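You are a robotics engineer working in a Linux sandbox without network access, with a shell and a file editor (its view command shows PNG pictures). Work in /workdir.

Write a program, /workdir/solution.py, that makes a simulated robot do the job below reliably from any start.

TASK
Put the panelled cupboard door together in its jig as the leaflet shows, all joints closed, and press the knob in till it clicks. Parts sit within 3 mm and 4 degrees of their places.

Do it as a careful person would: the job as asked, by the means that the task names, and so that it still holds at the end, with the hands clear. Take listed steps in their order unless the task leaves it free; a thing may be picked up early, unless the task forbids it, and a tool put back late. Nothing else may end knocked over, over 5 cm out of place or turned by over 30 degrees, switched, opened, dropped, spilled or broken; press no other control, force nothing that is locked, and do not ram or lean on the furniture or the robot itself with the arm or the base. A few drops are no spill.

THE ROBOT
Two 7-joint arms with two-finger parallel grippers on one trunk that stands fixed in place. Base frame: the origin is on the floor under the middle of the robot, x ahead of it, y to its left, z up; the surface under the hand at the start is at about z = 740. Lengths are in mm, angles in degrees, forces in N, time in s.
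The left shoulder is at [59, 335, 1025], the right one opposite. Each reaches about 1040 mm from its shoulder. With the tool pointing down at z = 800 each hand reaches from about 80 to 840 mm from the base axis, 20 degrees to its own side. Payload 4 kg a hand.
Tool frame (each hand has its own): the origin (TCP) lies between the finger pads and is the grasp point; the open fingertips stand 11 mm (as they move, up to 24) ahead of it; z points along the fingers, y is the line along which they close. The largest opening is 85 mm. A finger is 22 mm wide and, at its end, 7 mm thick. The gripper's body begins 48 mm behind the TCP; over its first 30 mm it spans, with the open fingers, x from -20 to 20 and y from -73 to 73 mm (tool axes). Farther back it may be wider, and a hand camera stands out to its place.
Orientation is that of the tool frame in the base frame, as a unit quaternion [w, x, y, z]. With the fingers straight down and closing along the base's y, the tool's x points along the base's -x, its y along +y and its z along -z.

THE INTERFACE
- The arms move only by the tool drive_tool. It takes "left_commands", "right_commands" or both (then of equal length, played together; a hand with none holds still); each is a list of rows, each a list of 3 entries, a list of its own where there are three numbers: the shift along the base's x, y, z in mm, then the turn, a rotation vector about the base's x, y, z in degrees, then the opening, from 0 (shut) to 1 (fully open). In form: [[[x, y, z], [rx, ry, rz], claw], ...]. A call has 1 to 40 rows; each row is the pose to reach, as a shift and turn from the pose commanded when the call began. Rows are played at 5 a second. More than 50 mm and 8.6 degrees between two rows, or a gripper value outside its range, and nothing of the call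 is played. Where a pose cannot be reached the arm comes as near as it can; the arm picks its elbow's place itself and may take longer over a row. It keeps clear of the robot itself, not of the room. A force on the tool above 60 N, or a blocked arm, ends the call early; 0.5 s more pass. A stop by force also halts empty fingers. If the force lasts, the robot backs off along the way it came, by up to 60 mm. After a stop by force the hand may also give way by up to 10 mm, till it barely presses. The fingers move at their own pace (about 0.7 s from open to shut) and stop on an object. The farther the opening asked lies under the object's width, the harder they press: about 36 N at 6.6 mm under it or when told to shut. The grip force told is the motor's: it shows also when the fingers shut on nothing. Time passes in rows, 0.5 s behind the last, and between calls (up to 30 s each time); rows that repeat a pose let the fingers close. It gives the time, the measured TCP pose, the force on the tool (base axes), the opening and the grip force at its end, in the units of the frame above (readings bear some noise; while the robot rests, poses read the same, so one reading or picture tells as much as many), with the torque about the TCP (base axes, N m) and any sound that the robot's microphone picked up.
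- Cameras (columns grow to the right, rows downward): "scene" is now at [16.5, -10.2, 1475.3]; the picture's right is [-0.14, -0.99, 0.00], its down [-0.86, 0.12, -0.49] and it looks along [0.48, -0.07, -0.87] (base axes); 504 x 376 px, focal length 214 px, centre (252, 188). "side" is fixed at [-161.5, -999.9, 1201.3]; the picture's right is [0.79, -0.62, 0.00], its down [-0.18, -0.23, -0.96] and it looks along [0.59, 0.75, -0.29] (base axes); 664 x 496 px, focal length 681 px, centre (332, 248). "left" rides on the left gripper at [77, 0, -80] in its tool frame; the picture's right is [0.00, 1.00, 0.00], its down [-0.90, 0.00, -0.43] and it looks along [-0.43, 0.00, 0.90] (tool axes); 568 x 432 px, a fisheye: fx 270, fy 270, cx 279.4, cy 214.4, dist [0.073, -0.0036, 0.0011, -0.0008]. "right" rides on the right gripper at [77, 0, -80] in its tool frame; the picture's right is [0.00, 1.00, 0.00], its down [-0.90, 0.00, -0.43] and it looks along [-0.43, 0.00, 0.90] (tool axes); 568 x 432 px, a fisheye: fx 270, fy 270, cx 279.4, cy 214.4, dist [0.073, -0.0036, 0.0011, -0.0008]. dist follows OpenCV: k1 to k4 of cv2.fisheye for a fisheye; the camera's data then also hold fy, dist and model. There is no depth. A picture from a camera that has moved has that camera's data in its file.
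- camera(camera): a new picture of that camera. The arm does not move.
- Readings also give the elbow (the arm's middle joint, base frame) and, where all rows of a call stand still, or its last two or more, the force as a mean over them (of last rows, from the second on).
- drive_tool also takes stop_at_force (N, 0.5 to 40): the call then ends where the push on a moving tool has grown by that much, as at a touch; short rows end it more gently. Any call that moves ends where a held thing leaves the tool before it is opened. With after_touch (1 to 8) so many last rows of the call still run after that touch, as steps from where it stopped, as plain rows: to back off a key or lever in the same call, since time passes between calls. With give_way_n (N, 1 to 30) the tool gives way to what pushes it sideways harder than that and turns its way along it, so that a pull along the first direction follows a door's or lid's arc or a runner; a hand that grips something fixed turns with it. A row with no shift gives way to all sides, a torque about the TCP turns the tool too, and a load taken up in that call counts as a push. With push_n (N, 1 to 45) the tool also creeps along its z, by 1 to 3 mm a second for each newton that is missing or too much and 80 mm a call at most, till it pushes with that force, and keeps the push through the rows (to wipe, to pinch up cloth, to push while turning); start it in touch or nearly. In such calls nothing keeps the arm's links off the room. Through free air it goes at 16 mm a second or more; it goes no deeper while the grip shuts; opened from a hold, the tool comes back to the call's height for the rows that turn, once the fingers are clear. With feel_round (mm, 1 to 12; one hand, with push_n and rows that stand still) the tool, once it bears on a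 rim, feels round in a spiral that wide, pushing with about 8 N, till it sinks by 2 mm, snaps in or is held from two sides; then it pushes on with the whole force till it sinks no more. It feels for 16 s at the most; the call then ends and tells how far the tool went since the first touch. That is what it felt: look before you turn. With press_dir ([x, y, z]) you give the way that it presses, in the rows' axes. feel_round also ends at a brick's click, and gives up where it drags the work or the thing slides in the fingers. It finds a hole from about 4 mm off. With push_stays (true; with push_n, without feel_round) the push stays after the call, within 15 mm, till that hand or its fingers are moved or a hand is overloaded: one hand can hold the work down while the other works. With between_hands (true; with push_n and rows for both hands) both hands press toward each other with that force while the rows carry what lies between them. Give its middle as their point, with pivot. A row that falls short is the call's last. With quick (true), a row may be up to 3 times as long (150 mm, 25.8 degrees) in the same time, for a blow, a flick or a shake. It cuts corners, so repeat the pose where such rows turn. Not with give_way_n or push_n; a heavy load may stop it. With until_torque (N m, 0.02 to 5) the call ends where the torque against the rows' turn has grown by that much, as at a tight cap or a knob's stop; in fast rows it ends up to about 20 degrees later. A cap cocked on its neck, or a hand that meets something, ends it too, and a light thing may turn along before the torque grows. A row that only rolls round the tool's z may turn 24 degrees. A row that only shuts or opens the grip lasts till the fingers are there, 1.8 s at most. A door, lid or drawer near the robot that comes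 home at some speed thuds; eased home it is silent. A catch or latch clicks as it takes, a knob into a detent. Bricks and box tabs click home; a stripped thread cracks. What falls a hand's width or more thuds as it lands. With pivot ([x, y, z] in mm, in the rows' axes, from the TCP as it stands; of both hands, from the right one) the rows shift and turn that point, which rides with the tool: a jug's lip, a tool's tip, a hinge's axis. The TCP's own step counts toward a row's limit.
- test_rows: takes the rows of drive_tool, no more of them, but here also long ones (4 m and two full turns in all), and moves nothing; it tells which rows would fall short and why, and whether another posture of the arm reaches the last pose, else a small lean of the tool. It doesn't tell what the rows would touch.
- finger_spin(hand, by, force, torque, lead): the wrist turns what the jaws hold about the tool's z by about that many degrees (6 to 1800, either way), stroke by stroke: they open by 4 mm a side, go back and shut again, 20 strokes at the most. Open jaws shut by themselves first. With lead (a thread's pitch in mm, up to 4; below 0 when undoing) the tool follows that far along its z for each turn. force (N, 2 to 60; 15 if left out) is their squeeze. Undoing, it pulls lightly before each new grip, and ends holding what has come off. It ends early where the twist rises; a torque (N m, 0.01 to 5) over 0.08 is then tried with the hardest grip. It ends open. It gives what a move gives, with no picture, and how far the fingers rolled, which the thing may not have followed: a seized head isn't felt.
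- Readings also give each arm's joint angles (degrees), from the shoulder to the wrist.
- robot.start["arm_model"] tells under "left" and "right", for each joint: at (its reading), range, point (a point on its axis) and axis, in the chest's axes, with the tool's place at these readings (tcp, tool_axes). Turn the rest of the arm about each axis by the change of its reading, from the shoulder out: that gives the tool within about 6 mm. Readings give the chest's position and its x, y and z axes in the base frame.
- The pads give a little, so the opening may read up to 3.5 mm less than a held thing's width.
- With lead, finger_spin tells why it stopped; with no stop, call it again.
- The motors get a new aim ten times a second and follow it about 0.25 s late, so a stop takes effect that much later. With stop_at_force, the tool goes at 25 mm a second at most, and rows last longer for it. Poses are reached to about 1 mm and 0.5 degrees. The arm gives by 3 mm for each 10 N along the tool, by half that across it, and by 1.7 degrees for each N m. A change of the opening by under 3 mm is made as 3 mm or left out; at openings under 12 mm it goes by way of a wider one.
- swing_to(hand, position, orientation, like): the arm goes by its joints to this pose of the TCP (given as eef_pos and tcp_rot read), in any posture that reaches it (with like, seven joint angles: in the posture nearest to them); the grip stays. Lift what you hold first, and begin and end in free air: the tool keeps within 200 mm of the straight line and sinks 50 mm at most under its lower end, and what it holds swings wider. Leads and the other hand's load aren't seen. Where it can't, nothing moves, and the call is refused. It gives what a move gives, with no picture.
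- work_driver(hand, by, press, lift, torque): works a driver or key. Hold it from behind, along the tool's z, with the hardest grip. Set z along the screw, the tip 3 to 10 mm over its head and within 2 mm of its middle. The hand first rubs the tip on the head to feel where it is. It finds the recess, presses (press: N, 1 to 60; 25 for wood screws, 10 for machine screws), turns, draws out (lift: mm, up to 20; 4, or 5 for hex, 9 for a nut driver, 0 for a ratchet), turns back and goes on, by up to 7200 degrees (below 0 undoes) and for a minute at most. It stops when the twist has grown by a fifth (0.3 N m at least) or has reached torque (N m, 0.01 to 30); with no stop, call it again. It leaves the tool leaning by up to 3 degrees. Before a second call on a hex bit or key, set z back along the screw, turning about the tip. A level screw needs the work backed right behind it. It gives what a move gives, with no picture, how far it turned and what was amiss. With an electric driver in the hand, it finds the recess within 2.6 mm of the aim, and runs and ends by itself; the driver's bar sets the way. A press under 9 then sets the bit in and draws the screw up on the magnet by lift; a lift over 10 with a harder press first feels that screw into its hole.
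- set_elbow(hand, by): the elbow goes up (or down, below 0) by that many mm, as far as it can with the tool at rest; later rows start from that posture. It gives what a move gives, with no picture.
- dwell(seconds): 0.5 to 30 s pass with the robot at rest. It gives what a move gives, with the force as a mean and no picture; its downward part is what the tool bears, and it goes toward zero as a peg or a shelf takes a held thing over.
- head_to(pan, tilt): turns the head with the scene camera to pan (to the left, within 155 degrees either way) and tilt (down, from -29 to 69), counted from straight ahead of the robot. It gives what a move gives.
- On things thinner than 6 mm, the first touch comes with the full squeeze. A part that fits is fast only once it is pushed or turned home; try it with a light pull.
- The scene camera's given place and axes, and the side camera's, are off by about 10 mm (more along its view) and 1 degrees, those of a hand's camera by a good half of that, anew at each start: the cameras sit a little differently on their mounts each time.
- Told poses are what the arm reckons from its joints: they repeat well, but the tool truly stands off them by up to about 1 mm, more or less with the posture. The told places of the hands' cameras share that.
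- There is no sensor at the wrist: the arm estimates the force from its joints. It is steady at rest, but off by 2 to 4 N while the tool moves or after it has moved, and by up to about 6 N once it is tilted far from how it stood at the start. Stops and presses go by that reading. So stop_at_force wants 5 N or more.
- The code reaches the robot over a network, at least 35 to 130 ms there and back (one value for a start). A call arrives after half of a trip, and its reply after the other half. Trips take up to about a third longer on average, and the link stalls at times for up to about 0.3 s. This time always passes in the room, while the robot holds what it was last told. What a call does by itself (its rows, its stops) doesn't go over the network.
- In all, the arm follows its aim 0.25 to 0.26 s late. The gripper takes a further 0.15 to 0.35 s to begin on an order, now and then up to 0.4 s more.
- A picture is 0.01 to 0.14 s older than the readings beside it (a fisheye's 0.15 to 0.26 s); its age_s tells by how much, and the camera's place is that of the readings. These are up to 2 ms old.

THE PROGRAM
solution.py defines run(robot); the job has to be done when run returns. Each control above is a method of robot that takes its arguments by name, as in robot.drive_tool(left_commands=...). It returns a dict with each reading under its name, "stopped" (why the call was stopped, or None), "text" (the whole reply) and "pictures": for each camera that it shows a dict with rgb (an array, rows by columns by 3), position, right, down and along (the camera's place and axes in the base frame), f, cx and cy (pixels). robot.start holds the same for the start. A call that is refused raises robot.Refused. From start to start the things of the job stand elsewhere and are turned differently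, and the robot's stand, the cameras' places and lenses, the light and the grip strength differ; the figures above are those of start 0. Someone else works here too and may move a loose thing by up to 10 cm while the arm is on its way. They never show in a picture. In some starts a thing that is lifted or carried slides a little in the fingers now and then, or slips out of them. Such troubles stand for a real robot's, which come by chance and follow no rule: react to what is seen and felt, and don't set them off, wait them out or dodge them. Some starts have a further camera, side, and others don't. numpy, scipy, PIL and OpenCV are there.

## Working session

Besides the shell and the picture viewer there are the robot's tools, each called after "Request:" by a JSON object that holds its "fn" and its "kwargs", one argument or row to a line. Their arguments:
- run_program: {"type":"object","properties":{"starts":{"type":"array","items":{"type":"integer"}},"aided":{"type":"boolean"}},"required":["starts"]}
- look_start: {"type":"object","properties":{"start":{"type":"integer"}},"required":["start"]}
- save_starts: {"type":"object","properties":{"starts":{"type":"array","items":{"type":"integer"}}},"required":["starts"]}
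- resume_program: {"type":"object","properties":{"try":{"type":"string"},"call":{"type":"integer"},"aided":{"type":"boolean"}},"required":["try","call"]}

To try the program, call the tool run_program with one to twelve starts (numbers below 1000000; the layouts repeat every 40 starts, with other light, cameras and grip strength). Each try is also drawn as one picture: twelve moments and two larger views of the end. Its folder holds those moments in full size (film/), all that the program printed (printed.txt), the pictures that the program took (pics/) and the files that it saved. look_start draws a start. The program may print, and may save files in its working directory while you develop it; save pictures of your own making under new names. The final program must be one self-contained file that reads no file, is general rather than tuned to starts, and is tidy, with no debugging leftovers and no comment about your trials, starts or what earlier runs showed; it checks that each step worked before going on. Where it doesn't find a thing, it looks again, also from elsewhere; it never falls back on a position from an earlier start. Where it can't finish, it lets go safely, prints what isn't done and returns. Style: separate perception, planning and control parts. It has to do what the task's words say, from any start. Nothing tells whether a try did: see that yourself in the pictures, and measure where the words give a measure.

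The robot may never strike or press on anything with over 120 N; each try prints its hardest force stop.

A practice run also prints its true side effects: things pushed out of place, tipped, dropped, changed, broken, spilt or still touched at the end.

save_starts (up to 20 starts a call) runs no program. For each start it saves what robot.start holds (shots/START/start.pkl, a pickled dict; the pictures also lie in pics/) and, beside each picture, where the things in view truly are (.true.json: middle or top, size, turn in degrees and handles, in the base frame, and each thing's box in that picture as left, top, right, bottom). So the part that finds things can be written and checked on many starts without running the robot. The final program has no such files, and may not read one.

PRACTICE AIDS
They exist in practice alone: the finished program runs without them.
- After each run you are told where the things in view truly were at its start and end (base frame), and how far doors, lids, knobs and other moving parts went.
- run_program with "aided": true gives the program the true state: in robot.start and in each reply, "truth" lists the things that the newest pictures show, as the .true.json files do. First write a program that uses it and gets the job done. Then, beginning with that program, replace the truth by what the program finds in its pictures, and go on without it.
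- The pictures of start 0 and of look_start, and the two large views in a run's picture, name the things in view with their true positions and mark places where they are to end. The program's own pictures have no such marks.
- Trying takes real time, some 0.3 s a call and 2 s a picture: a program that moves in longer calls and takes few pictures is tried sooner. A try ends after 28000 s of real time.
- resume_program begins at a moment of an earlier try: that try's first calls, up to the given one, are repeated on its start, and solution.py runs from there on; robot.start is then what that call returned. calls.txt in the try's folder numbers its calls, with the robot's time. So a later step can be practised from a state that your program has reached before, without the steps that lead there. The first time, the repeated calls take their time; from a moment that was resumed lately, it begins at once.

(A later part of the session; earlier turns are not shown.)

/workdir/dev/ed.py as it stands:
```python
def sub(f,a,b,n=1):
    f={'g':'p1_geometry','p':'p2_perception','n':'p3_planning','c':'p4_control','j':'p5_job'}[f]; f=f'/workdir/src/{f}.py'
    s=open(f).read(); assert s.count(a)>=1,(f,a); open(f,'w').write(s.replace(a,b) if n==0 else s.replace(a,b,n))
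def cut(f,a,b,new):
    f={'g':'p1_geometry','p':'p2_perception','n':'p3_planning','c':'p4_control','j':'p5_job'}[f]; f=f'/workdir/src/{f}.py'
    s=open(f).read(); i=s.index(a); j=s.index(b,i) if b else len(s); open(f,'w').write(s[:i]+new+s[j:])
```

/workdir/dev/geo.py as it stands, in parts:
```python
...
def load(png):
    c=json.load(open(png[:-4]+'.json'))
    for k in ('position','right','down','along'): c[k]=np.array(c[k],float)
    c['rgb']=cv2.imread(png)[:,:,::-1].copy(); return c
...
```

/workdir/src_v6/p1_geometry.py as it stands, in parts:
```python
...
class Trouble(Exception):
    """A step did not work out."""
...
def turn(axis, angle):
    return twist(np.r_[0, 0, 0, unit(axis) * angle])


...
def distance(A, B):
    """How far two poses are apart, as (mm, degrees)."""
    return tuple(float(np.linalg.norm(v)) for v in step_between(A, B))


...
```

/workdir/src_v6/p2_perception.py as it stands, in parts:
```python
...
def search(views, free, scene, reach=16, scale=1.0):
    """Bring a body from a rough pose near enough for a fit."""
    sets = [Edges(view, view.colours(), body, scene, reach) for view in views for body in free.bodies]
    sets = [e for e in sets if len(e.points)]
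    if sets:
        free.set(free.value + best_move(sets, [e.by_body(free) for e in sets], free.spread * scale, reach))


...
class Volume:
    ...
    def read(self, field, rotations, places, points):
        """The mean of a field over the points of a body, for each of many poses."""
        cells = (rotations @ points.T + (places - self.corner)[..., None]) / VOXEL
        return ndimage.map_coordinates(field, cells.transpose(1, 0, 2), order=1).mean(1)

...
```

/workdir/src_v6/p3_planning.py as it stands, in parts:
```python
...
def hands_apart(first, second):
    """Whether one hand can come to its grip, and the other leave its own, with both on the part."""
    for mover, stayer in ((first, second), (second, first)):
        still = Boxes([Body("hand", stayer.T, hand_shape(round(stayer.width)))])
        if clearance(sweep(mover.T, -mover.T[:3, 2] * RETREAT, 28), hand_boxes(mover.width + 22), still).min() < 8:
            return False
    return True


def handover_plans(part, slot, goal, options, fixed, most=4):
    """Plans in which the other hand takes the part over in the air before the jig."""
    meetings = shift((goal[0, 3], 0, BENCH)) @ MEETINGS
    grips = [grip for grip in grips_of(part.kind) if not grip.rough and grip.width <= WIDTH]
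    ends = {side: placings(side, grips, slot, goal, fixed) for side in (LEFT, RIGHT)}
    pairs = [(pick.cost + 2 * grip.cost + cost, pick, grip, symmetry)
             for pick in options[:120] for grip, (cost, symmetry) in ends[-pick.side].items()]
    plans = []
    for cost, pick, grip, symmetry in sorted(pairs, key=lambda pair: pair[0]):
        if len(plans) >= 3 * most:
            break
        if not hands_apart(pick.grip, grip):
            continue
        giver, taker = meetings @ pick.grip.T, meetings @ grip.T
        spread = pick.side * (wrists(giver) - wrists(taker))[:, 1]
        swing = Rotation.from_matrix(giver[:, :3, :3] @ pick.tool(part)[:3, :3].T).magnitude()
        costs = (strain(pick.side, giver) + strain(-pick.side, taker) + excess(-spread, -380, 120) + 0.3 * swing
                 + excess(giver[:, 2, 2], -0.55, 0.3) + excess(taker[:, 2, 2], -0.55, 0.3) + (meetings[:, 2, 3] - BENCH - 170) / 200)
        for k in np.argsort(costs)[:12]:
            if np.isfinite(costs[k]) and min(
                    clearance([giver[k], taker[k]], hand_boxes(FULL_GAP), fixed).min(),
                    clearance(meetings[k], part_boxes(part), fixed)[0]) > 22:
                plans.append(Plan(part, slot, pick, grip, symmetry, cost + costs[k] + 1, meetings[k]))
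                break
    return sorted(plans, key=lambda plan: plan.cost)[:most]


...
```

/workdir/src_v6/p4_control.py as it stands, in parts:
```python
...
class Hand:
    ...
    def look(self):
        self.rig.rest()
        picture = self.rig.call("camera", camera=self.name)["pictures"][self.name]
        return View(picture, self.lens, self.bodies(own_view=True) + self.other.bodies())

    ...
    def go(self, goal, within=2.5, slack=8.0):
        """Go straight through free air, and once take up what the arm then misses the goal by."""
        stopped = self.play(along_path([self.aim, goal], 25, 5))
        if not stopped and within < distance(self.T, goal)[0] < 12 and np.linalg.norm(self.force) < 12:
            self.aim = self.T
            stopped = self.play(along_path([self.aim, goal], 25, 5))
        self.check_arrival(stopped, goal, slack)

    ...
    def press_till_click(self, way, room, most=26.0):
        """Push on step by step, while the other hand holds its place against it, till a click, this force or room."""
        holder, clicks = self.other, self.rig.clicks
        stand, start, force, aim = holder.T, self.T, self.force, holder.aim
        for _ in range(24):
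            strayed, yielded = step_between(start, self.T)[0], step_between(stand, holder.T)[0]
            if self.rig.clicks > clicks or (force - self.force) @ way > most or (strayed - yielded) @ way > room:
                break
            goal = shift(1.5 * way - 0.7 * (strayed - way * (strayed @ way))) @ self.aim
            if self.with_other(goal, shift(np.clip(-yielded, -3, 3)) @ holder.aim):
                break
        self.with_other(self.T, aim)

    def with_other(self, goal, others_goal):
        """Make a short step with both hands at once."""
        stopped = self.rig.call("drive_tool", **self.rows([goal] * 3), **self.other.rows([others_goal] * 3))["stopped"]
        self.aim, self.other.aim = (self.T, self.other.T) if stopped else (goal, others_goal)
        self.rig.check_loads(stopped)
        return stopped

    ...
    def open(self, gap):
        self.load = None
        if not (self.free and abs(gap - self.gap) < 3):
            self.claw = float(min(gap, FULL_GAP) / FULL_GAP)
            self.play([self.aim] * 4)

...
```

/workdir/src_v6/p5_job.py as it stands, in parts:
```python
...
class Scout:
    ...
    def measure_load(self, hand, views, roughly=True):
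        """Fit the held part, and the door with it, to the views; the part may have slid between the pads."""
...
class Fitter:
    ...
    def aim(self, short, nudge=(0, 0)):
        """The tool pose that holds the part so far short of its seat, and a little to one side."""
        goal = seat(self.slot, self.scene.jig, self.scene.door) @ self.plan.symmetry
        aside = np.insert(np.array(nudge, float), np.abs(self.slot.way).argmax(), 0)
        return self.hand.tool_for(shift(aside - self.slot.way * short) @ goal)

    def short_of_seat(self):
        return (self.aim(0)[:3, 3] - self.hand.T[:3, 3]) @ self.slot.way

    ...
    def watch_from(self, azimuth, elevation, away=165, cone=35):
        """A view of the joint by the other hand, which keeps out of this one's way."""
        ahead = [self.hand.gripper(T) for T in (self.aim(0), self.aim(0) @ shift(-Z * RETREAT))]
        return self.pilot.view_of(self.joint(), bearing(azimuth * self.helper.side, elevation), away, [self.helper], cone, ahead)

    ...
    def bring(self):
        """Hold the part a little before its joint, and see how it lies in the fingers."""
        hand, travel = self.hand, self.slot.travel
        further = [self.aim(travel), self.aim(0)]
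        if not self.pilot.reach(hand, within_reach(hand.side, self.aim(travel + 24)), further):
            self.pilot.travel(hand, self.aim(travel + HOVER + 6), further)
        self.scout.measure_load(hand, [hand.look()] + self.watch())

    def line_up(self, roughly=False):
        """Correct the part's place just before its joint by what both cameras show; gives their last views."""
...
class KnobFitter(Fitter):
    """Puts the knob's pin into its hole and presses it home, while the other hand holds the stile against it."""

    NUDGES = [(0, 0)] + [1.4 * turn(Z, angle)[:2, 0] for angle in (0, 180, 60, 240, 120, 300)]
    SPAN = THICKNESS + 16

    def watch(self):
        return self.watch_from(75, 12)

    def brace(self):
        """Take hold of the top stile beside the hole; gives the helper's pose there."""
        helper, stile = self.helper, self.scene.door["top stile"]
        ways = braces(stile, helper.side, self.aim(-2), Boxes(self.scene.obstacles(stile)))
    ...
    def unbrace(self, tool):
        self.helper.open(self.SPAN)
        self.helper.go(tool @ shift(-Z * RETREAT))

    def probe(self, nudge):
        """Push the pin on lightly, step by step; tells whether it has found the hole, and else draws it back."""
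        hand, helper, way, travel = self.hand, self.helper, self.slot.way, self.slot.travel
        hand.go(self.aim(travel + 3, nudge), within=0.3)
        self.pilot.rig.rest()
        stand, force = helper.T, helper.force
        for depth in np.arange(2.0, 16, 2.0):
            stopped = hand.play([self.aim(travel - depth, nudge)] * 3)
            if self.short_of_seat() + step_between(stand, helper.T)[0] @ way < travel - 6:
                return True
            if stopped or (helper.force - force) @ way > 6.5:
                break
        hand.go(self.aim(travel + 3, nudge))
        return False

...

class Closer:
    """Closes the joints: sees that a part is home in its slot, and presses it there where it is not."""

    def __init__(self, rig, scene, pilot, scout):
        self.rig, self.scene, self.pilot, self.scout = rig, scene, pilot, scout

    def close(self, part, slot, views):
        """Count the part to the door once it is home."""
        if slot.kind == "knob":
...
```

```bash
cd /workdir && n=$(grep -n "INSTALL left panel" runs/028_start85/log.txt | head -1 | cut -d: -f1); tail -n +$n runs/028_start85/log.txt | grep -v "stock\|presence" | cut -c1-190 | head -85
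```

```text
[417] INSTALL left panel 0.1
[417] TAKE panel [ 613.25 -315.07  808.48] -1 cost 0.0 toolz [-0.   -0.21 -0.98] w 14 open 30 
[425]   place [0. 0. 0.] [0. 0. 0.] match 0.79 189
[427]   feel right (10.0,) False went [  0.3  -0.3 -50.4] left [-0.25 -0.27  0.13] F [-3.4  0.4  2.7]
[428]   shut right 14.0 14.1 [-3.6  0.3  3. ]
[429]   feel right (12,) False went [ 0.1  0.6 17.5] left [-0.35 -0.87 -0.17] F [-4.   0.4  0.6]
[430]   taken option 0 gap 14.1 [   5.   42.   -8.   75.   18.   67. -108.]
[430]   no way right [ 613. -309.  901.] [ 619.   21. 1043.] [-0.    0.21 -0.98]
[448]   post [-0.4   0.73  0.55] [-0.51  0.72  0.47]
[448]   load 2 moved(tool) [-0.21  0.12 -1.14] [-0.48  0.04  0.3 ] match 0.67 0.68 224 err [0.31 0.24 0.21] cam [0.2, 0.4] rest [0.85, 0.99, 0.93, 0.9, 0.89, 0.89]
[452]   load 2 moved(tool) [ 0.26 -0.02  0.12] [ 0.41  0.44 -0.03] match 0.59 0.57 238 err [0.27 0.22 0.22] cam [0.4, 0.4] rest [0.78, 0.98, 0.88, 0.93, 0.91, 0.89]
[455]   feel right (8,) True went [   0.2   -0.7 -121.3] left [ -0.46   1.01 -21.78] F [-2.3  0.   1.6]
[455]   short 15.78
[456]   feel right (18,) True went [ 0.6  0.9 -0.2] left [ -1.06   0.11 -24.58] F [-2.4  0.2  1.2]
[456]   short 15.58
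[456]   short 15.58
[461]   load 2 moved(tool) [ 0.27  0.02 -0.13] [ 1.01  0.07 -0.06] match 0.67 0.63 282 err [0.38 0.24 0.22] cam [0.3, 0.5] rest [0.88, 0.94, 0.85, 0.94, 0.88, 0.9]
[464]   feel right (8,) True went [   0.4   -0.6 -120.5] left [ -0.89   0.51 -21.76] F [-3.4  0.2  0.9]
[464]   short 15.76
[465]   feel right (18,) True went [ 0.2  0.2 -0.8] left [ -1.09   0.31 -23.96] F [-2.6  0.5  2.6]
[465]   short 14.96
[465]   short 14.96
[470]   load 2 moved(tool) [ 0.17  0.14 -0.74] [ 0.49  0.62 -0.1 ] match 0.66 0.64 284 err [0.37 0.23 0.22] cam [0.4, 0.5] rest [0.86, 0.98, 0.8, 0.94, 0.91, 0.92]
[473]   feel right (8,) True went [  -0.2   -0.1 -122.3] left [  0.1    0.33 -21.53] F [-3.5 -1.   1.3]
[473]   short 15.53
[474]   feel right (18,) True went [-0.1  0.1 -1.5] left [  0.2    0.23 -23.03] F [-3.6  0.3 -0.2]
[474]   short 14.03
[474]   short 14.03
[479]   load 2 moved(tool) [-0.19  0.32 -1.89] [0.1  0.31 0.04] match 0.64 0.62 282 err [0.34 0.23 0.22] cam [0.3, 0.3] rest [0.8, 0.92, 0.86, 0.94, 0.89, 0.89]
[483]   load 2 moved(tool) [ 0.18  0.01 -0.01] [0.01 0.05 0.  ] match 0.65 0.62 282 err [0.28 0.22 0.21] cam [0.2, 0.3] rest [0.8, 0.92, 0.85, 0.94, 0.89, 0.91]
[486]   feel right (8,) True went [   0.6   -0.3 -120.2] left [ -0.17   0.86 -21.9 ] F [-2.4  0.5  2. ]
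[486]   short 15.90
[487]   feel right (18,) True went [ 0.2 -0.2 -0.3] left [ -0.37   1.06 -24.6 ] F [-1.3  1.2  3.2]
[487]   short 15.60
[487]   short 15.60
[492]   load 2 moved(tool) [-0.4  -0.19 -0.29] [-0.15  0.93 -0.11] match 0.67 0.64 281 err [0.34 0.23 0.22] cam [0.2, 0.4] rest [0.83, 0.95, 0.8, 0.93, 0.9, 0.91]
[495]   feel right (8,) True went [  -0.4   -0.2 -122.1] left [ -0.1    0.19 -21.92] F [-3.7  0.9  1.5]
[495]   short 15.92
[496]   feel right (18,) True went [ 0.6 -0.1 -0.5] left [ -0.7    0.29 -24.42] F [-4.  -0.1  1.4]
[496]   short 15.42
[496]   short 15.42
[501]   load 2 moved(tool) [-0.12 -0.06 -0.45] [ 0.1   0.47 -0.12] match 0.64 0.61 280 err [0.33 0.23 0.22] cam [0.3, 0.5] rest [0.84, 0.92, 0.84, 0.92, 0.89, 0.9]
[503]   feel right (8,) True went [   0.    -0.1 -121.6] left [ -0.07  -0.14 -21.74] F [-2.2  1.6  2.3]
[503]   short 15.74
[504]   feel right (18,) True went [ 0.4  0.1 -1. ] left [ -0.47  -0.24 -23.74] F [-4.6  0.1  1.9]
[504]   short 14.74
[504]   short 14.74
[509]   load 2 moved(tool) [-0.21  0.16 -0.96] [-0.17  0.95  0.02] match 0.64 0.60 277 err [0.33 0.23 0.23] cam [0.4, 0.5] rest [0.81, 0.92, 0.85, 0.92, 0.93, 0.91]
[512]   feel right (8,) True went [   0.     0.4 -120.7] left [  0.18   0.13 -21.77] F [-1.1  2.   1.5]
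[512]   short 15.77
[513]   feel right (18,) True went [ 0.4  0.  -0.9] left [ -0.22   0.13 -23.87] F [-1.8  0.7  1.3]
[513]   short 14.87
[513]   short 14.87
[514] TROUBLE the left panel does not go in (last fit 0.64 277)
[515]   feel right (8,) True went [  -0.4    0.1 -123.9] left [   0.48   -0.07 -153.17] F [-4.1  1.4  1.7]
[517]   snap 517
[550]   clutter [([573.0, -496.0], [180.0, 85.0, 24.0]), ([447.0, 80.0], [21.0, 22.0, 24.0])]
[550]   snap 550
[550] PUSH left panel
[556]   approach left [618.44  22.14 928.66] [-0.   -0.26 -0.97] [ 1. -0. -0.]
[557]   feel left (10,) True went [   0.6   -0.2 -145.8] left [-0.96  0.24 -8.64] F [-1.5  0.4  1.3]
[558]   feel left (20,) False went [ 0.5 -0.2 -0.4] left [-1.46  0.44 -8.24] F [-1.2  2.1 12.1]
[559] CLOSED left panel
[559]   snap 559
[559] INSTALL top stile 2.5
[559] TAKE drilled stile [601.65 221.24 750.  ] 1 cost 0.5 toolz [ 0.34  0.01 -0.94] w 36 open 52 
[566]   place [-0.97  2.37  0.  ] [-0.    0.    0.05] match 0.98 141
[568]   feel left (10.0,) False went [ -0.4   0.6 -34.2] left [0.37 0.08 0.49] F [-0.9  0.1  0. ]
[569]   shut left 36.0 35.9 [0.  0.8 0.7]
[570]   feel left (12,) False went [ 0.3  0.2 12.3] left [ 0.07  0.08 -0.31] F [ 0.4 -0.3 -1.6]
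[571]   taken option 0 gap 35.9 [  -3.   40.  -27.  112. -114.  -25.  -77.]
[571] HANDOVER [468.4   0.  910. ] [0.5  0.87 0.  ] [36.55  0.   17.99] [ -4.59 -12.62   0.  ]
[576]   load 1 moved(tool) [ 2.32  0.33 -0.62] [-0.03 -0.29  0.11] match 1.00 1.00 126 err [0.36 0.3  0.42] cam [0.5] rest [0.69, 0.84, 0.96, 0.95, 0.92, 0.67, 1.0]
[586]   load 2 moved(tool) [-0.2   0.36  0.48] [-0.07  0.09 -0.03] match 0.97 0.98 219 err [0.35 0.25 0.29] cam [0.6, 0.5] rest [0.95, 0.97, 0.91, 0.96, 0.99, 0.71, 0.99]
[588]   feel right (10.0,) False went [-20.6  27.7 -19.1] left [ 0.09  0.51 -0.24] F [-2.4 -0.5  1.4]
[589]   shut right 20.0 20.0 [-4.8  1.7  1.3]
[601]   post [-0.78  0.42  0.46] [-0.78  0.41  0.47]
[601]   load 2 moved(tool) [ 1.84 -0.13 -0.11] [0.14 0.15 0.11] match 0.96 0.96 245 err [0.28 0.3  0.2 ] cam [0.3, 0.8] rest [0.94, 0.85, 0.81, 0.94, 0.96, 0.78, 0.98]
[605]   load 2 moved(tool) [ 0.18 -0.02  0.2 ] [-0.03 -0.08  0.01] match 0.93 0.95 237 err [0.26 0.29 0.2 ] cam [0.1, 0.6] rest [0.93, 0.91, 0.8, 0.91, 0.94, 0.78, 0.96]
[607]   feel right (8,) True went [  1.    0.2 -20.7] left [-0.69 -0.05 -6.06] F [-2.  -0.1  2.2]
[607]   short 0.06
[608]   feel right (18,) False went [-0.3  0.1 -0.1] left [-0.39 -0.15 -8.96] F [-4.8 -2.3 11.8]
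[608]   short -0.04
[613]   looks_home True [ 0.5   0.09  0.52  0.01 -0.13 -0.05] 0.96 334
[613] CLOSED top stile
```

```bash
cd /workdir && for d in runs/02[0-8]_*; do if grep -q "probe" $d/log.txt; then echo "$(basename $d) $(grep -E "probe|SOUND snap|not clicked|shut .* 50" $d/log.txt | sed -E 's/.*probe.*(True|False).*/\1/; s/.*SOUND snap.*/SNAP/; s/.*not clicked.*/NOCLICK/; s/.*shut.*/clamp/' | tr '\n' ' ') $(grep -A1 "SOUND snap" $d/log.txt | grep press | tail -1 | cut -c15-90)"; fi; done; grep -n "^[A-Z_, ]* = " src/p1_geometry.py | cut -c1-170; sed -n '/^def knob_shape/,/^def jig_shape/p' src/p1_geometry.py
```

```text
022_start67 True SNAP   [629.3 -14.6 920.2] [-20.9   2.1   7. ] [669.8 -67.  933.7] [16.8 -2.   0.7
022_start70 True SNAP  [578.6  23.1 929. ] [-19.3  -0.2   2.7] [618.3  93.3 930.5] [14.   2.3  0.1]
022_start72 True SNAP   [582.8  74.3 929.5] [-13.3   3.3   2.3] [620.1  -4.  931.1] [11.8 -3.8  3.5
028_start107 True SNAP  [629.8 -22.8 929.7] [-14.6  -3.9   2. ] [668.   59.3 930.5] [14.5  2.9  0.5]
028_start108 True SNAP  [529.6  73.9 929. ] [-17.6  -0.2   8.3] [569.4 143.8 930.2] [17.   4.5  2.1]
028_start74 True SNAP  [532.  122.5 930.2] [-14.8   2.4   7.5] [569.9  18.3 930.6] [ 9.2 -1.1  2.2]
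028_start75 True SNAP  [627.8 -73.5 928. ] [-19.7   0.8   3.2] [668.7   8.6 930.3] [15.5  3.  -1.6]
028_start76 True SNAP  [632.9 125.6 929.8] [-16.1  -1.1   3.4] [669.5  47.2 930.4] [13.   0.  -2.4]
028_start77 True SNAP  [580.6 -23.8 929.4] [-15.9  -2.4   2.3] [621.3  58.1 930.4] [13.6  2.6  1. ]
028_start78 True SNAP  [580.8  26.1 929.9] [-16.7  -2.1   4.4] [620.5 -53.4 931.1] [13.5 -1.6  1.2]
028_start79 True SNAP  [529.   22.7 928.7] [-16.5  -1.9   3.5] [570.1  93.2 930.3] [13.7  2.  -0.3]
028_start81 True SNAP  [579.2  76.6 929.7] [-15.7   1.6  -0.2] [618.5  -1.4 930.7] [14.2 -1.7  3.2]
028_start84 False False False False True clamp NOCLICK True SNAP  [678.1  75.4 928.8] [-17.    0.3   1.8] [718.7   8.1 926.8] [12.3  0.5  1.5]
028_start85 True SNAP  [580.   22.5 928. ] [-17.2  -2.9   4.9] [619.4  92.9 930.5] [14.8  3.1  2.2]
028_start96 True SNAP  [679.1  76.7 929. ] [-17.2   0.8   3.5] [719.4   8.8 926.3] [13.  -1.8 -1.4]
20:X, Y, Z = np.eye(3)
33:    T = np.eye(4)
215:WIDTH, THICKNESS = 36.0, 20.0
216:STILE_LENGTH, RAIL_LENGTH, RAIL_PITCH = 300.0, 110.0, 132.0
217:GROOVE_WIDTH, GROOVE_DEPTH = 7.6, 6.0
218:TENON_LENGTH, TENON_WIDTH, TENON_THICKNESS = 18.0, 23.7, 6.4
219:PANEL_WIDTH, PANEL_HEIGHT, PANEL_EDGE = 106.0, 121.0, 6.0
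220:FIELD_WIDTH, FIELD_HEIGHT, FIELD_THICKNESS = 72.0, 89.0, 14.0
221:HOLE_PLACE, HOLE_RADIUS = np.array([66.0, -3.0, THICKNESS / 2]), 3.7
222:HEAD_RADIUS, HEAD_BACK, COLLAR, PIN_TIP = 14.4, -10.5, 19.7, 31.5
223:PLATE, JIG_TOP = 11.4, 37.2
224:RACK_FLOOR, RACK_TOP, RACK_PITCH = 8.0, 21.8, 70.0
225:EASED = 0.15  # the bars' arrises are eased, so that their outlines look this much smaller
299:SHAPES = make_shapes()
300:BENCH = 740.0
301:BRINK = 277.0  # how far the bench's front edge lies before the middle of the jig
322:FULL_GAP = 85.0
323:CAMERA = frame(Y, (-0.43, 0, 0.90), (77, 0, -80))
324:DOWN = frame(-X, -Z)
344:PALM_BOXES = [((-32, -38, -100), (32, 38, -70)), ((-38, -38, -200), (38, 38, -100)),
346:LENS_BOX = ((38, -24, -130), (108, 24, -74))
def knob_shape():
    return Shape([turned([(HEAD_BACK, 5.5), (-7.9, 12), (0, HEAD_RADIUS), (3.9, 13.1), (8.9, 7)]),
                  turned([(7.9, 7), (13.8, 7)]), turned([(13.8, 7), (17.9, 9.3), (COLLAR, 9.3)]),
                  turned([(COLLAR - 1, 3.7), (PIN_TIP - 1.5, 3.7), (PIN_TIP, 2.4)])], spacing=2.0)


def jig_shape():
```

```bash
cd /workdir && cat /tmp/v.py; python - <<'E'
import pickle
f,t=pickle.load(open('/workdir/runs/028_start84/tape.pkl','rb'))
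for i in range(612,662):
    n,a,r=t[i]
    if n=='drive_tool': print(i+1,[round(x,1) for x in r['left_eef_pos']],r['left_contact_force'],[round(x,1) for x in r['right_eef_pos']],r['right_contact_force'],r['left_finger_gap'],r['left_torque'])
E
```

```text
import pickle,sys,numpy as np,cv2
run=sys.argv[1]; start,tape=pickle.load(open(f'/workdir/runs/{run}/tape.pkl','rb'))
a,b=int(sys.argv[2]),int(sys.argv[3]); step=int(sys.argv[4]) if len(sys.argv)>4 else 1
ims=[]
for n in range(a,b+1):
    nm,k,r=tape[n-1]
    if nm=='camera':
        im=np.asarray(r['pictures'][k['camera']]['rgb'])[::-1,::-1].copy(); cv2.putText(im,f"{n} {k['camera']}",(5,20),0,0.7,(255,0,0),2); ims.append(im)
ims=ims[::step][:6]
while len(ims)%3: ims.append(ims[0]*0)
cv2.imwrite('/tmp/o.png',np.concatenate([np.concatenate(ims[i:i+3],1) for i in range(0,len(ims),3)])[:,:,::-1])
613 [660.3, 76.1, 929.2] [0.4, -0.5, -1.8] [717.3, 8.5, 927.6] [-1.8, 0.1, 2.6] 28.3 [0.01, -0.28, 0.17]
614 [661.1, 76.1, 928.9] [0.4, 0.9, -1.8] [717.3, 8.5, 927.6] [-1.9, 0.1, 2.6] 28.3 [0.01, -0.24, -0.13]
616 [665.0, 75.3, 929.2] [-2.5, 0.8, -2.5] [718.8, 8.1, 928.0] [0.0, 0.7, 2.8] 28.3 [-0.14, -0.41, -0.05]
617 [665.9, 75.2, 929.1] [-4.6, 0.8, -1.8] [719.6, 7.7, 928.1] [0.9, 0.8, 2.4] 28.3 [-0.22, -0.46, -0.01]
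618 [666.9, 75.2, 928.2] [-6.5, 0.0, -2.7] [720.1, 7.6, 928.1] [2.2, 1.0, 3.2] 28.3 [-0.17, -0.52, -0.01]
619 [668.0, 75.0, 926.7] [-7.6, -0.7, -2.5] [720.4, 7.5, 928.2] [3.0, 1.3, 3.1] 28.3 [-0.03, -0.43, 0.17]
620 [669.0, 74.7, 925.7] [-8.2, -0.9, -3.3] [721.5, 7.1, 928.0] [4.4, 1.5, 3.1] 28.3 [-0.12, -0.32, 0.08]
621 [670.4, 74.3, 924.6] [-10.2, -0.4, -4.8] [722.0, 7.0, 928.3] [5.8, 1.5, 3.2] 28.3 [-0.07, -0.35, 0.15]
622 [661.1, 76.3, 928.4] [-0.8, 0.8, -1.9] [717.8, 7.7, 927.6] [-1.9, -0.6, 3.1] 28.3 [-0.26, -0.37, -0.17]
623 [660.8, 77.2, 928.3] [-1.4, 0.9, -2.7] [717.8, 7.7, 927.6] [-2.0, -0.7, 3.3] 28.3 [-0.22, -0.46, -0.07]
624 [660.8, 77.5, 929.7] [-0.8, 0.1, -2.1] [717.7, 7.7, 927.6] [-2.3, -0.4, 2.7] 28.3 [-0.1, -0.47, 0.01]
626 [664.9, 77.0, 929.2] [-5.0, 0.2, -2.4] [718.4, 7.8, 927.5] [-0.9, 0.1, 3.5] 28.3 [-0.13, -0.72, -0.19]
627 [666.1, 76.9, 929.2] [-6.4, 0.7, -1.7] [719.3, 7.9, 927.9] [0.4, 0.6, 3.0] 28.3 [-0.09, -0.5, 0.06]
628 [667.6, 76.8, 928.7] [-7.2, 1.5, -1.9] [720.4, 7.2, 927.9] [1.8, 0.9, 2.7] 28.3 [-0.23, -0.48, -0.2]
629 [668.2, 76.7, 927.6] [-7.6, 0.4, -2.7] [720.9, 7.1, 928.0] [3.0, 1.2, 2.6] 28.3 [-0.11, -0.33, 0.01]
630 [669.2, 76.5, 926.7] [-9.2, 0.9, -3.5] [721.0, 7.2, 928.0] [3.9, 1.4, 2.6] 28.3 [-0.18, -0.35, 0.1]
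631 [670.3, 76.4, 925.9] [-10.8, 1.5, -2.7] [722.0, 6.7, 928.3] [5.9, 1.7, 2.4] 28.3 [-0.11, -0.22, -0.01]
632 [661.5, 77.8, 928.7] [-0.9, 0.4, -0.9] [717.9, 7.8, 927.4] [-1.5, -0.9, 2.6] 28.3 [-0.2, -0.41, -0.05]
633 [661.2, 74.5, 929.4] [-0.1, 1.4, -1.9] [717.9, 7.8, 927.4] [-1.4, -0.8, 3.1] 28.3 [-0.26, -0.32, -0.1]
634 [659.7, 74.6, 927.6] [-0.7, 0.4, -2.0] [717.8, 7.8, 927.4] [-1.7, -0.9, 2.6] 28.3 [-0.04, -0.49, -0.08]
636 [665.0, 74.4, 928.6] [-2.6, 0.9, -2.3] [718.1, 7.9, 927.4] [-1.3, -0.4, 3.1] 28.3 [-0.19, -0.31, -0.04]
637 [666.1, 74.1, 928.6] [-3.9, 1.1, -1.2] [718.7, 7.6, 927.7] [-0.1, 0.0, 3.2] 28.3 [-0.11, -0.31, 0.03]
638 [667.1, 74.1, 928.8] [-5.0, 1.4, -0.6] [719.5, 7.8, 927.9] [0.7, 0.5, 3.2] 28.3 [-0.25, -0.22, 0.01]
639 [668.3, 74.4, 928.4] [-6.2, 1.2, -1.4] [720.2, 7.3, 927.9] [2.1, 0.9, 3.2] 28.3 [-0.26, -0.21, -0.17]
640 [669.4, 73.9, 926.9] [-9.2, 2.3, -2.2] [721.0, 7.2, 927.9] [3.7, 1.1, 3.1] 28.3 [-0.22, -0.42, -0.21]
641 [670.8, 73.8, 926.0] [-11.5, -0.1, -3.6] [721.5, 7.0, 928.0] [4.9, 1.4, 3.1] 28.3 [-0.11, -0.48, 0.01]
642 [660.4, 74.9, 928.6] [0.9, -0.6, -2.7] [717.9, 7.9, 927.6] [-1.6, -0.2, 4.3] 28.3 [-0.09, -0.32, -0.04]
643 [660.0, 77.1, 929.2] [0.3, -0.4, -2.5] [717.8, 7.9, 927.6] [-1.6, -0.1, 4.0] 28.3 [-0.04, -0.32, 0.14]
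644 [661.0, 76.7, 930.7] [-0.2, -1.4, -2.2] [717.8, 7.9, 927.6] [-1.6, -0.1, 4.0] 28.3 [0.01, -0.36, 0.01]
646 [665.9, 76.7, 930.8] [-1.2, 0.7, -2.0] [718.0, 7.9, 927.6] [-1.5, -0.1, 4.4] 28.3 [-0.05, -0.31, -0.02]
647 [666.7, 76.5, 930.7] [-3.6, 0.5, -1.7] [718.3, 7.7, 927.6] [-0.5, 0.3, 4.2] 28.3 [-0.04, -0.36, 0.12]
648 [667.8, 76.3, 930.9] [-6.0, 1.9, -1.3] [719.3, 7.5, 927.7] [0.8, 0.9, 3.7] 28.3 [-0.14, -0.56, -0.14]
649 [669.8, 75.7, 929.9] [-7.7, 1.0, -0.8] [720.1, 7.1, 927.9] [2.0, 0.8, 3.8] 28.3 [-0.18, -0.34, 0.04]
650 [670.6, 75.8, 929.0] [-6.6, 0.3, -2.5] [720.4, 7.0, 928.0] [2.7, 1.0, 3.8] 28.3 [-0.07, -0.21, 0.07]
651 [671.8, 75.2, 927.8] [-8.3, 0.6, -3.8] [720.9, 6.7, 928.0] [3.7, 1.4, 3.8] 28.3 [-0.14, -0.26, 0.1]
652 [672.8, 75.1, 926.7] [-8.0, 0.8, -4.4] [721.3, 6.6, 928.1] [4.4, 1.4, 3.9] 28.3 [-0.25, -0.15, 0.12]
653 [661.2, 76.8, 931.0] [0.2, 0.2, -1.1] [717.7, 7.4, 927.7] [-1.9, -0.3, 4.3] 28.3 [-0.05, -0.06, 0.05]
654 [661.1, 75.1, 927.5] [0.2, 1.2, -1.8] [717.7, 7.5, 927.7] [-1.8, -0.2, 4.4] 28.3 [-0.14, -0.48, -0.06]
655 [660.7, 75.3, 928.2] [0.6, 0.5, -2.6] [717.7, 7.5, 927.7] [-1.8, -0.1, 4.2] 28.3 [-0.18, -0.28, -0.11]
657 [665.8, 75.3, 928.3] [0.1, -1.1, -3.1] [717.6, 7.6, 927.6] [-1.8, -0.1, 4.2] 28.3 [-0.03, -0.39, 0.18]
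658 [667.6, 75.2, 928.7] [0.1, -0.8, -2.5] [717.6, 7.6, 927.6] [-1.9, 0.0, 4.2] 28.3 [0.15, -0.41, 0.16]
659 [668.7, 75.2, 929.1] [-1.6, -1.0, -1.9] [718.0, 7.6, 927.6] [-1.0, 0.7, 4.5] 28.3 [-0.04, -0.32, -0.04]
660 [670.6, 75.0, 927.6] [-3.5, -0.8, -0.9] [718.7, 7.6, 927.5] [0.3, 0.8, 3.6] 28.3 [0.01, -0.31, 0.22]
661 [673.8, 75.4, 929.1] [-3.1, -0.6, -1.2] [718.1, 7.7, 927.7] [-1.2, 0.9, 3.2] 28.3 [-0.01, -0.83, 0.03]
662 [674.4, 75.5, 928.4] [-3.7, 0.0, -0.8] [718.2, 7.7, 927.7] [-1.2, 0.7, 4.2] 28.3 [-0.02, -0.74, 0.01]
```

```bash
cd /workdir && python - <<'E'
import glob,re
for f in sorted(glob.glob('runs/02[0-8]_*/log.txt')):
    cur=None; out={}
    L=open(f).read().split('\n')
    for i,l in enumerate(L):
        m=re.search(r'INSTALL (\w+ ?\w*) ',l)
        if m: cur=m.group(1)
        if re.search(r'feel \w+ \(8,\)',l) and i+1<len(L) and 'short' in L[i+1] and cur:
            out.setdefault(cur,[]).append(float(L[i+1].split()[-1]))
    bad={k:v for k,v in out.items() if max(v)>2.5}
    if bad: print(f.split('/')[1],bad)
E
ls runs/028_start85/film; python /tmp/v.py 028_start85 445 465
```

```text
020_start42 {'bottom stile': [11.21, 23.24, 24.88, 24.55, 25.05, 14.74, 25.04, 0.27]}
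020_start44 {'bottom stile': [22.87, 23.18, 25.2, -0.02]}
021_start48 {'left panel': [114.9, 133.65, 133.78, 133.3, 133.36, 133.63, 133.53, 114.53, 133.2, 133.38, 133.46, 133.42, 133.24, 133.48, 114.74, 114.93, 115.18, 115.26, 134.11, 115.03, 114.77]}
022_start65 {'bottom stile': [22.8, 22.22, 24.19, 20.77, 22.29, 22.85, 23.92, 23.27, -0.05]}
022_start69 {'bottom stile': [23.07, 0.3]}
022_start70 {'right panel': [133.94, -0.09]}
022_start71 {'left panel': [4.54, -0.08]}
022_start72 {'left panel': [39.64, 37.25, 36.84, 43.43, 41.86, 40.04, 39.29, -0.13]}
028_start74 {'bottom stile': [23.65, 0.03]}
028_start77 {'top stile': [3.27, 2.85, 1.97]}
028_start85 {'left panel': [15.78, 15.76, 15.53, 15.9, 15.92, 15.74, 15.77]}
00_0s.png
01_39s.png
02_80s.png
03_136s.png
04_196s.png
05_279s.png
06_390s.png
07_535s.png
08_741s.png
09_867s.png
10_1013s.png
11_1158s.png
```

View /tmp/o.png

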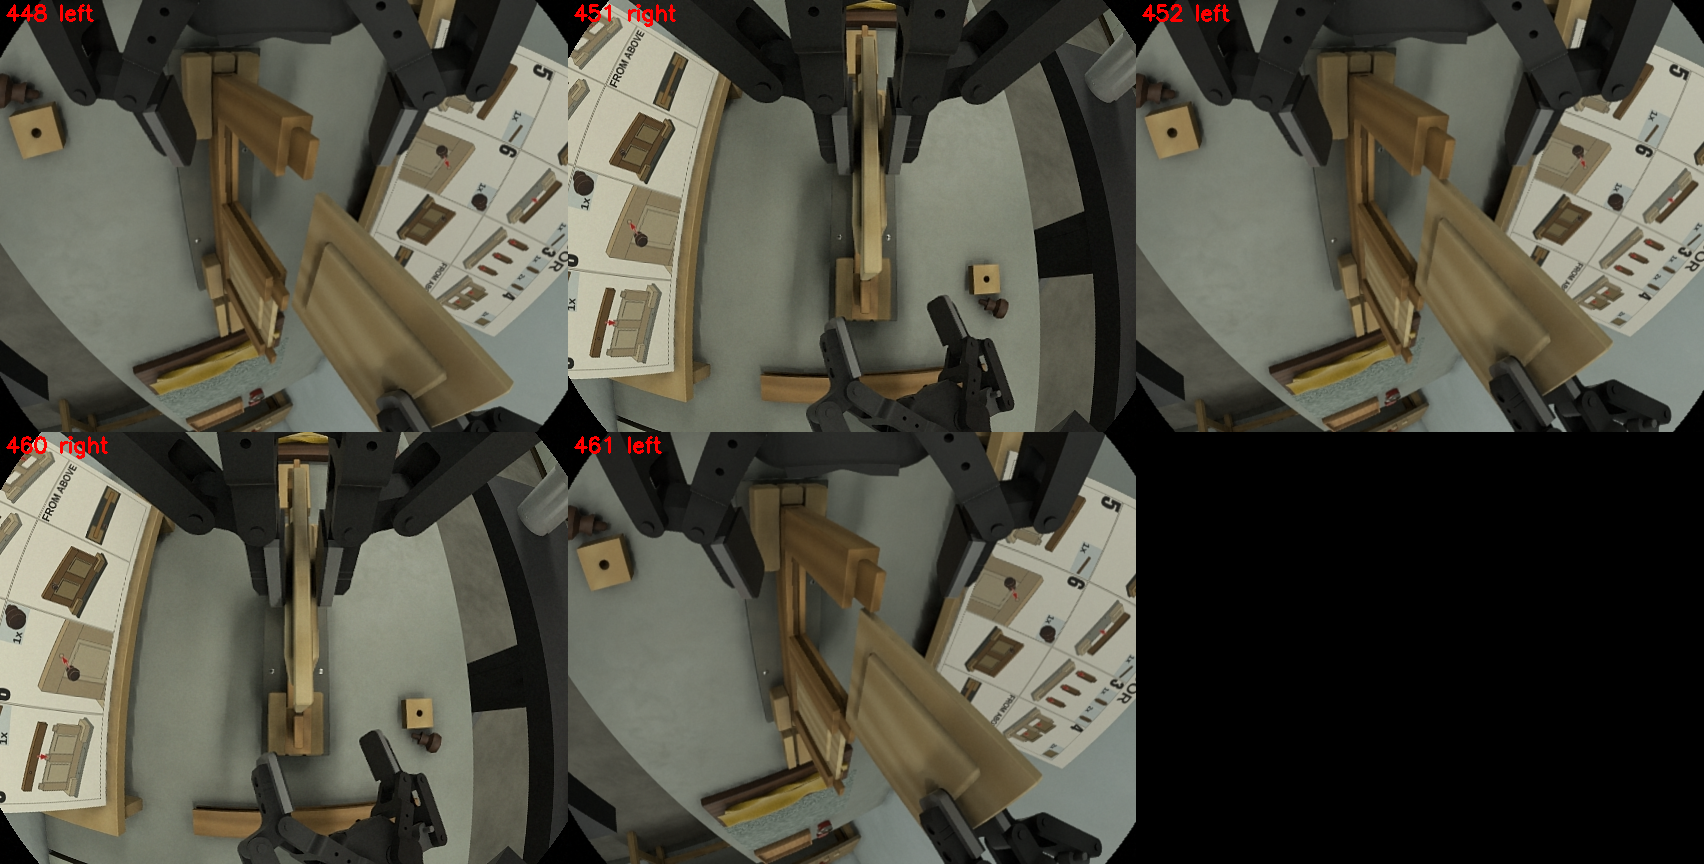

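```bash
cd /workdir && python - <<'E'
import sys; sys.path.insert(0,'dev')
from ed import *
sub('j',"    NUDGES = [(0, 0)] + [1.4 * turn(Z, angle)[:2, 0] for angle in (0, 180, 60, 240, 120, 300)]\n","")
sub('j','''        """Push the pin on lightly, step by step; tells whether it has found the hole, and else draws it back."""''','''        """Push the pin on lightly, step by step; tells whether it has found the hole."""''')
cut('j',"        hand.go(self.aim(travel + 3, nudge))\n        return False","class Closer:",'''        return False

    def has_entered(self):
        """Whether the cameras show the pin well in its hole."""
        views = [self.hand.look(), self.helper.look()]
        with suppress(Trouble):
            self.scout.measure_load(self.hand, views)
            length, angle = distance(self.hand.T, self.aim(0))
            return length < self.slot.travel - 5 and angle < 6
        return False

    def insert(self):
        """A pin that misses the hole turns the knob in the fingers, so each new try begins with a new look."""
        hand, way = self.hand, self.slot.way
        for number, nudge in enumerate(self.NUDGES):
            if number:
                self.bring()
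            views = self.line_up()
            self.scout.measure_load(hand, views + self.watch_from(60, 68, 150, 25), roughly=False)
            tool, before = self.brace(), hand.aim
            entered = self.probe(nudge) and (hand.press_till_click(way, self.short_of_seat() + 6) or self.has_entered())
            if not entered:
                hand.go(before)
            self.unbrace(tool)
            if entered:
                return
        raise Trouble("the knob does not go in")


''')
sub('c','''        """Push on step by step, while the other hand holds its place against it, till a click, this force or room."""''','''        """Push on step by step, while the other hand holds its place against it, up to this force or room.

        Tells whether it has clicked.
        """''')
sub('c',"        self.with_other(self.T, aim)\n","        self.with_other(self.T, aim)\n        return self.rig.clicks > clicks\n")
E
n=$(grep -n "INSTALL bottom" runs/022_start65/log.txt | head -1 | cut -d: -f1); tail -n +$n runs/022_start65/log.txt | grep -v "stock\|presence" | cut -c1-190 | uniq | head -75
```

```text
[110] INSTALL bottom stile 2.5
[110] TAKE plain stile [671.33 194.56 750.  ] 1 cost 0.5 toolz [ 0.33  0.08 -0.94] w 36 open 52 
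[116]   place [-1.44  0.53  0.  ] [-0.    0.   -0.02] match 1.00 115
[118]   feel left (10.0,) False went [  0.4   0.1 -34. ] left [-0.26  0.18 -0.01] F [-1.6  1.1  1.2]
[119]   shut left 36.0 36.0 [-1.9  1.   2.1]
[120]   taken option 0 gap 36.0 [  4.  47. -26.  94.  55.  38. 103.]
[120] HANDOVER [569.2   0.  910. ] [-0.5  -0.87  0.  ] [-36.55   0.    17.99] [ 4.59 12.62  0.  ]
[126]   load 1 moved(tool) [1.92 0.66 0.19] [-0.09 -0.    0.05] match 0.97 0.96 100 err [2.38 0.34 1.05] cam [0.5] rest [1.0]
[135]   load 2 moved(tool) [-0.23  0.16  0.39] [-0.    0.03 -0.06] match 0.96 0.96 205 err [1.67 0.29 0.65] cam [0.4, 0.6] rest [0.98]
[137]   feel right (10.0,) False went [-15.7  25.4 -26.8] left [-0.   -0.21  0.12] F [-1.8 -0.9  3.7]
[138]   shut right 20.0 19.9 [-2.1  0.   4.3]
[152]   post [-0.78  0.4   0.48] [-0.78  0.41  0.47]
[152]   load 2 moved(tool) [ 1.67 -0.74  0.71] [-0.15  0.13  0.09] match 0.95 0.96 289 err [0.16 0.16 0.13] cam [1.0, 1.1] rest [0.91]
[156]   load 2 moved(tool) [0.46 1.27 0.99] [0.08 0.45 0.07] match 0.70 0.76 297 err [0.2  0.17 0.14] cam [0.8, 1.0] rest [0.82]
[160]   load 2 moved(tool) [-0.33  0.17  0.22] [-0.06 -0.22 -0.04] match 0.72 0.76 306 err [0.18 0.18 0.14] cam [0.9, 1.1] rest [0.79]
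[163]   feel right (8,) True went [-0.6  0.4 -6.2] left [  0.3    0.54 -28.8 ] F [-2.3 -0.7  1.7]
[163]   short 22.80
[168]   load 2 moved(tool) [-0.37 -0.17 -1.38] [-0.1  -0.36 -0.09] match 0.94 0.94 300 err [0.18 0.17 0.15] cam [0.3, 1.2] rest [0.75]
[171]   feel right (8,) True went [-1.8 -0.4 -6.7] left [  1.24  -0.24 -28.22] F [-2.5 -1.   0.9]
[171]   short 22.22
[176]   load 2 moved(tool) [-4.15  0.04  1.6 ] [-0.04  0.02  0.16] match 0.91 0.88 300 err [0.21 0.16 0.14] cam [0.4, 1.2] rest [0.8]
[180]   load 2 moved(tool) [0.78 0.31 1.24] [-0.06  0.41 -0.06] match 0.67 0.68 309 err [0.25 0.17 0.16] cam [1.0, 1.0] rest [0.8]
[183]   feel right (8,) True went [ 0.4  0.  -4.8] left [ -0.51  -0.19 -30.19] F [-1.5 -0.9  1.6]
[183]   short 24.19
[188]   load 2 moved(tool) [ 3.28 -0.24 -2.95] [-0.01  0.35  0.07] match 0.94 0.94 295 err [0.17 0.16 0.14] cam [0.5, 1.2] rest [0.77]
[192]   load 2 moved(tool) [0.26 0.02 1.29] [-0.01  0.42 -0.08] match 0.70 0.76 296 err [0.18 0.18 0.14] cam [0.9, 1.0] rest [0.82]
[196]   load 2 moved(tool) [ 0.    0.01 -0.08] [-0.    0.03  0.  ] match 0.70 0.75 297 err [0.17 0.18 0.14] cam [0.9, 1.1] rest [0.8]
[199]   feel right (8,) True went [ 0.   0.7 -7.6] left [  0.57  -0.07 -26.77] F [-1.3 -0.5  0.6]
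[199]   short 20.77
[204]   load 2 moved(tool) [-0.47 -0.15 -1.24] [ 0.02 -0.04  0.08] match 0.94 0.96 295 err [0.17 0.16 0.14] cam [0.4, 1.2] rest [0.76]
[208]   load 2 moved(tool) [0.61 0.3  1.38] [-0.01  0.38 -0.09] match 0.71 0.77 300 err [0.19 0.18 0.14] cam [1.0, 1.0] rest [0.82]
[211]   feel right (8,) True went [-1.   0.5 -6.2] left [  0.92   0.2  -28.29] F [-2.2 -1.4  1.3]
[211]   short 22.29
[216]   load 2 moved(tool) [-0.57 -0.42 -1.35] [ 0.06 -0.22  0.  ] match 0.94 0.94 293 err [0.17 0.16 0.13] cam [0.3, 1.2] rest [0.79]
[218]   feel right (8,) True went [-0.7  0.7 -5.6] left [  0.81  -0.44 -28.85] F [-2.7 -2.   1.7]
[218]   short 22.85
[223]   load 2 moved(tool) [-4.16 -0.98  1.1 ] [-0.33  0.54  0.15] match 0.91 0.89 286 err [0.21 0.15 0.14] cam [1.1, 1.1] rest [0.91]
[227]   load 2 moved(tool) [0.14 1.04 0.34] [ 0.02 -0.29  0.1 ] match 0.91 0.87 295 err [0.25 0.16 0.16] cam [0.3, 1.2] rest [0.77]
[229]   feel right (8,) True went [-1.2  0.  -4.9] left [  0.88  -0.21 -29.92] F [-1.6 -0.5  2.3]
[229]   short 23.92
[230] TROUBLE the bottom stile does not go in (last fit 0.91 295)
[230] LAY plain stile [479.2    4.63 758.  ] [-0. -1.  0.]
[230]   no way right [720. -98. 814.] [480.  -3. 801.] [ 0.01  0.37 -0.93]
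[241]   feel right (6,) False went [  0.   -0.2 -30.6] left [ 0.08 -0.21 -0.32] F [-1.1  0.3  2.4]
[245]   place [ 0.19 -0.    0.  ] [-0.    0.    0.05] match 0.96 118
[245]   snap 245
[274]   groove 0.77
[274]   clutter [([679.0, -546.0], [85.0, 178.0, 24.0]), ([546.0, 30.0], [21.0, 23.0, 24.0])]
[274]   snap 274
[274] INSTALL bottom stile 0.1
[274] TAKE plain stile [480.74   0.29 758.  ] -1 cost 0.1 toolz [-0.    0.34 -0.94] w 20 open 36 
[282]   place [-1.17 -2.68  0.  ] [-0.    0.   -0.06] match 0.98 108
[284]   feel right (10.0,) False went [  0.2   0.1 -34.3] left [0.37 0.12 0.02] F [-1.  -0.3  1.9]
[285]   shut right 20.0 19.9 [-1.2 -1.1  1.5]
[286]   taken option 0 gap 19.9 [   8.   46.  -30.  100.    7.   29. -124.]
[296]   post [-0.77  0.42  0.48] [-0.78  0.41  0.47]
[296]   load 2 moved(tool) [-2.09 -0.68  1.38] [-0.16  0.15 -0.14] match 0.97 0.97 292 err [0.17 0.15 0.12] cam [1.1, 0.7] rest [0.91]
[300]   load 2 moved(tool) [0.04 1.08 0.15] [ 0.02 -0.11  0.16] match 0.95 0.96 293 err [0.17 0.15 0.13] cam [0.4, 0.6] rest [0.76]
[303]   feel right (8,) True went [-0.7 -0.3 -5.3] left [  0.39  -0.32 -29.27] F [-2.1 -0.7  1.9]
[303]   short 23.27
[308]   load 2 moved(tool) [-0.17 -0.96 -0.  ] [-0.37  0.23  0.  ] match 0.96 0.96 289 err [0.18 0.14 0.13] cam [1.2, 0.6] rest [0.87]
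[311]   feel right (8,) True went [ -0.1   0.5 -28.6] left [ 0.73 -0.48 -5.95] F [-2.  -0.2  1.7]
[311]   short -0.05
[312]   feel right (18,) False went [0.1 0.  0. ] left [ 0.63 -0.48 -8.95] F [-6.9 -2.2 13.4]
[312]   short -0.05
[317]   looks_home True [-0.6  -0.09 -0.13 -0.14  0.08 -0.36] 0.79 374
[317] CLOSED bottom stile
[317]   snap 317
[317] TAKE drilled stile [ 830.25 -103.62  750.  ] -1 cost 3.6 toolz [ 0.25  0.34 -0.91] w 38 open 54 rough
[324]   place [-0.99 -0.07  0.  ] [-0.   -0.   -0.11] match 0.93 118
[326]   feel right (10.0,) False went [ -0.4   0.7 -33.6] left [ 0.31  0.26 -0.03] F [-0.8 -1.5  1.3]
[327]   shut right 38.1 38.1 [-0.5 -1.3  4. ]
[328]   taken option 0 gap 37.1 [   7.   72.  -19.   33.    1.   58. -100.]
[330] DROP drilled stile [ 829.31 -103.59  830.56] [ 0.    0.   47.03]
[332] TROUBLE the drilled stile slipped out of the right hand (last fit 0.93 118)
```

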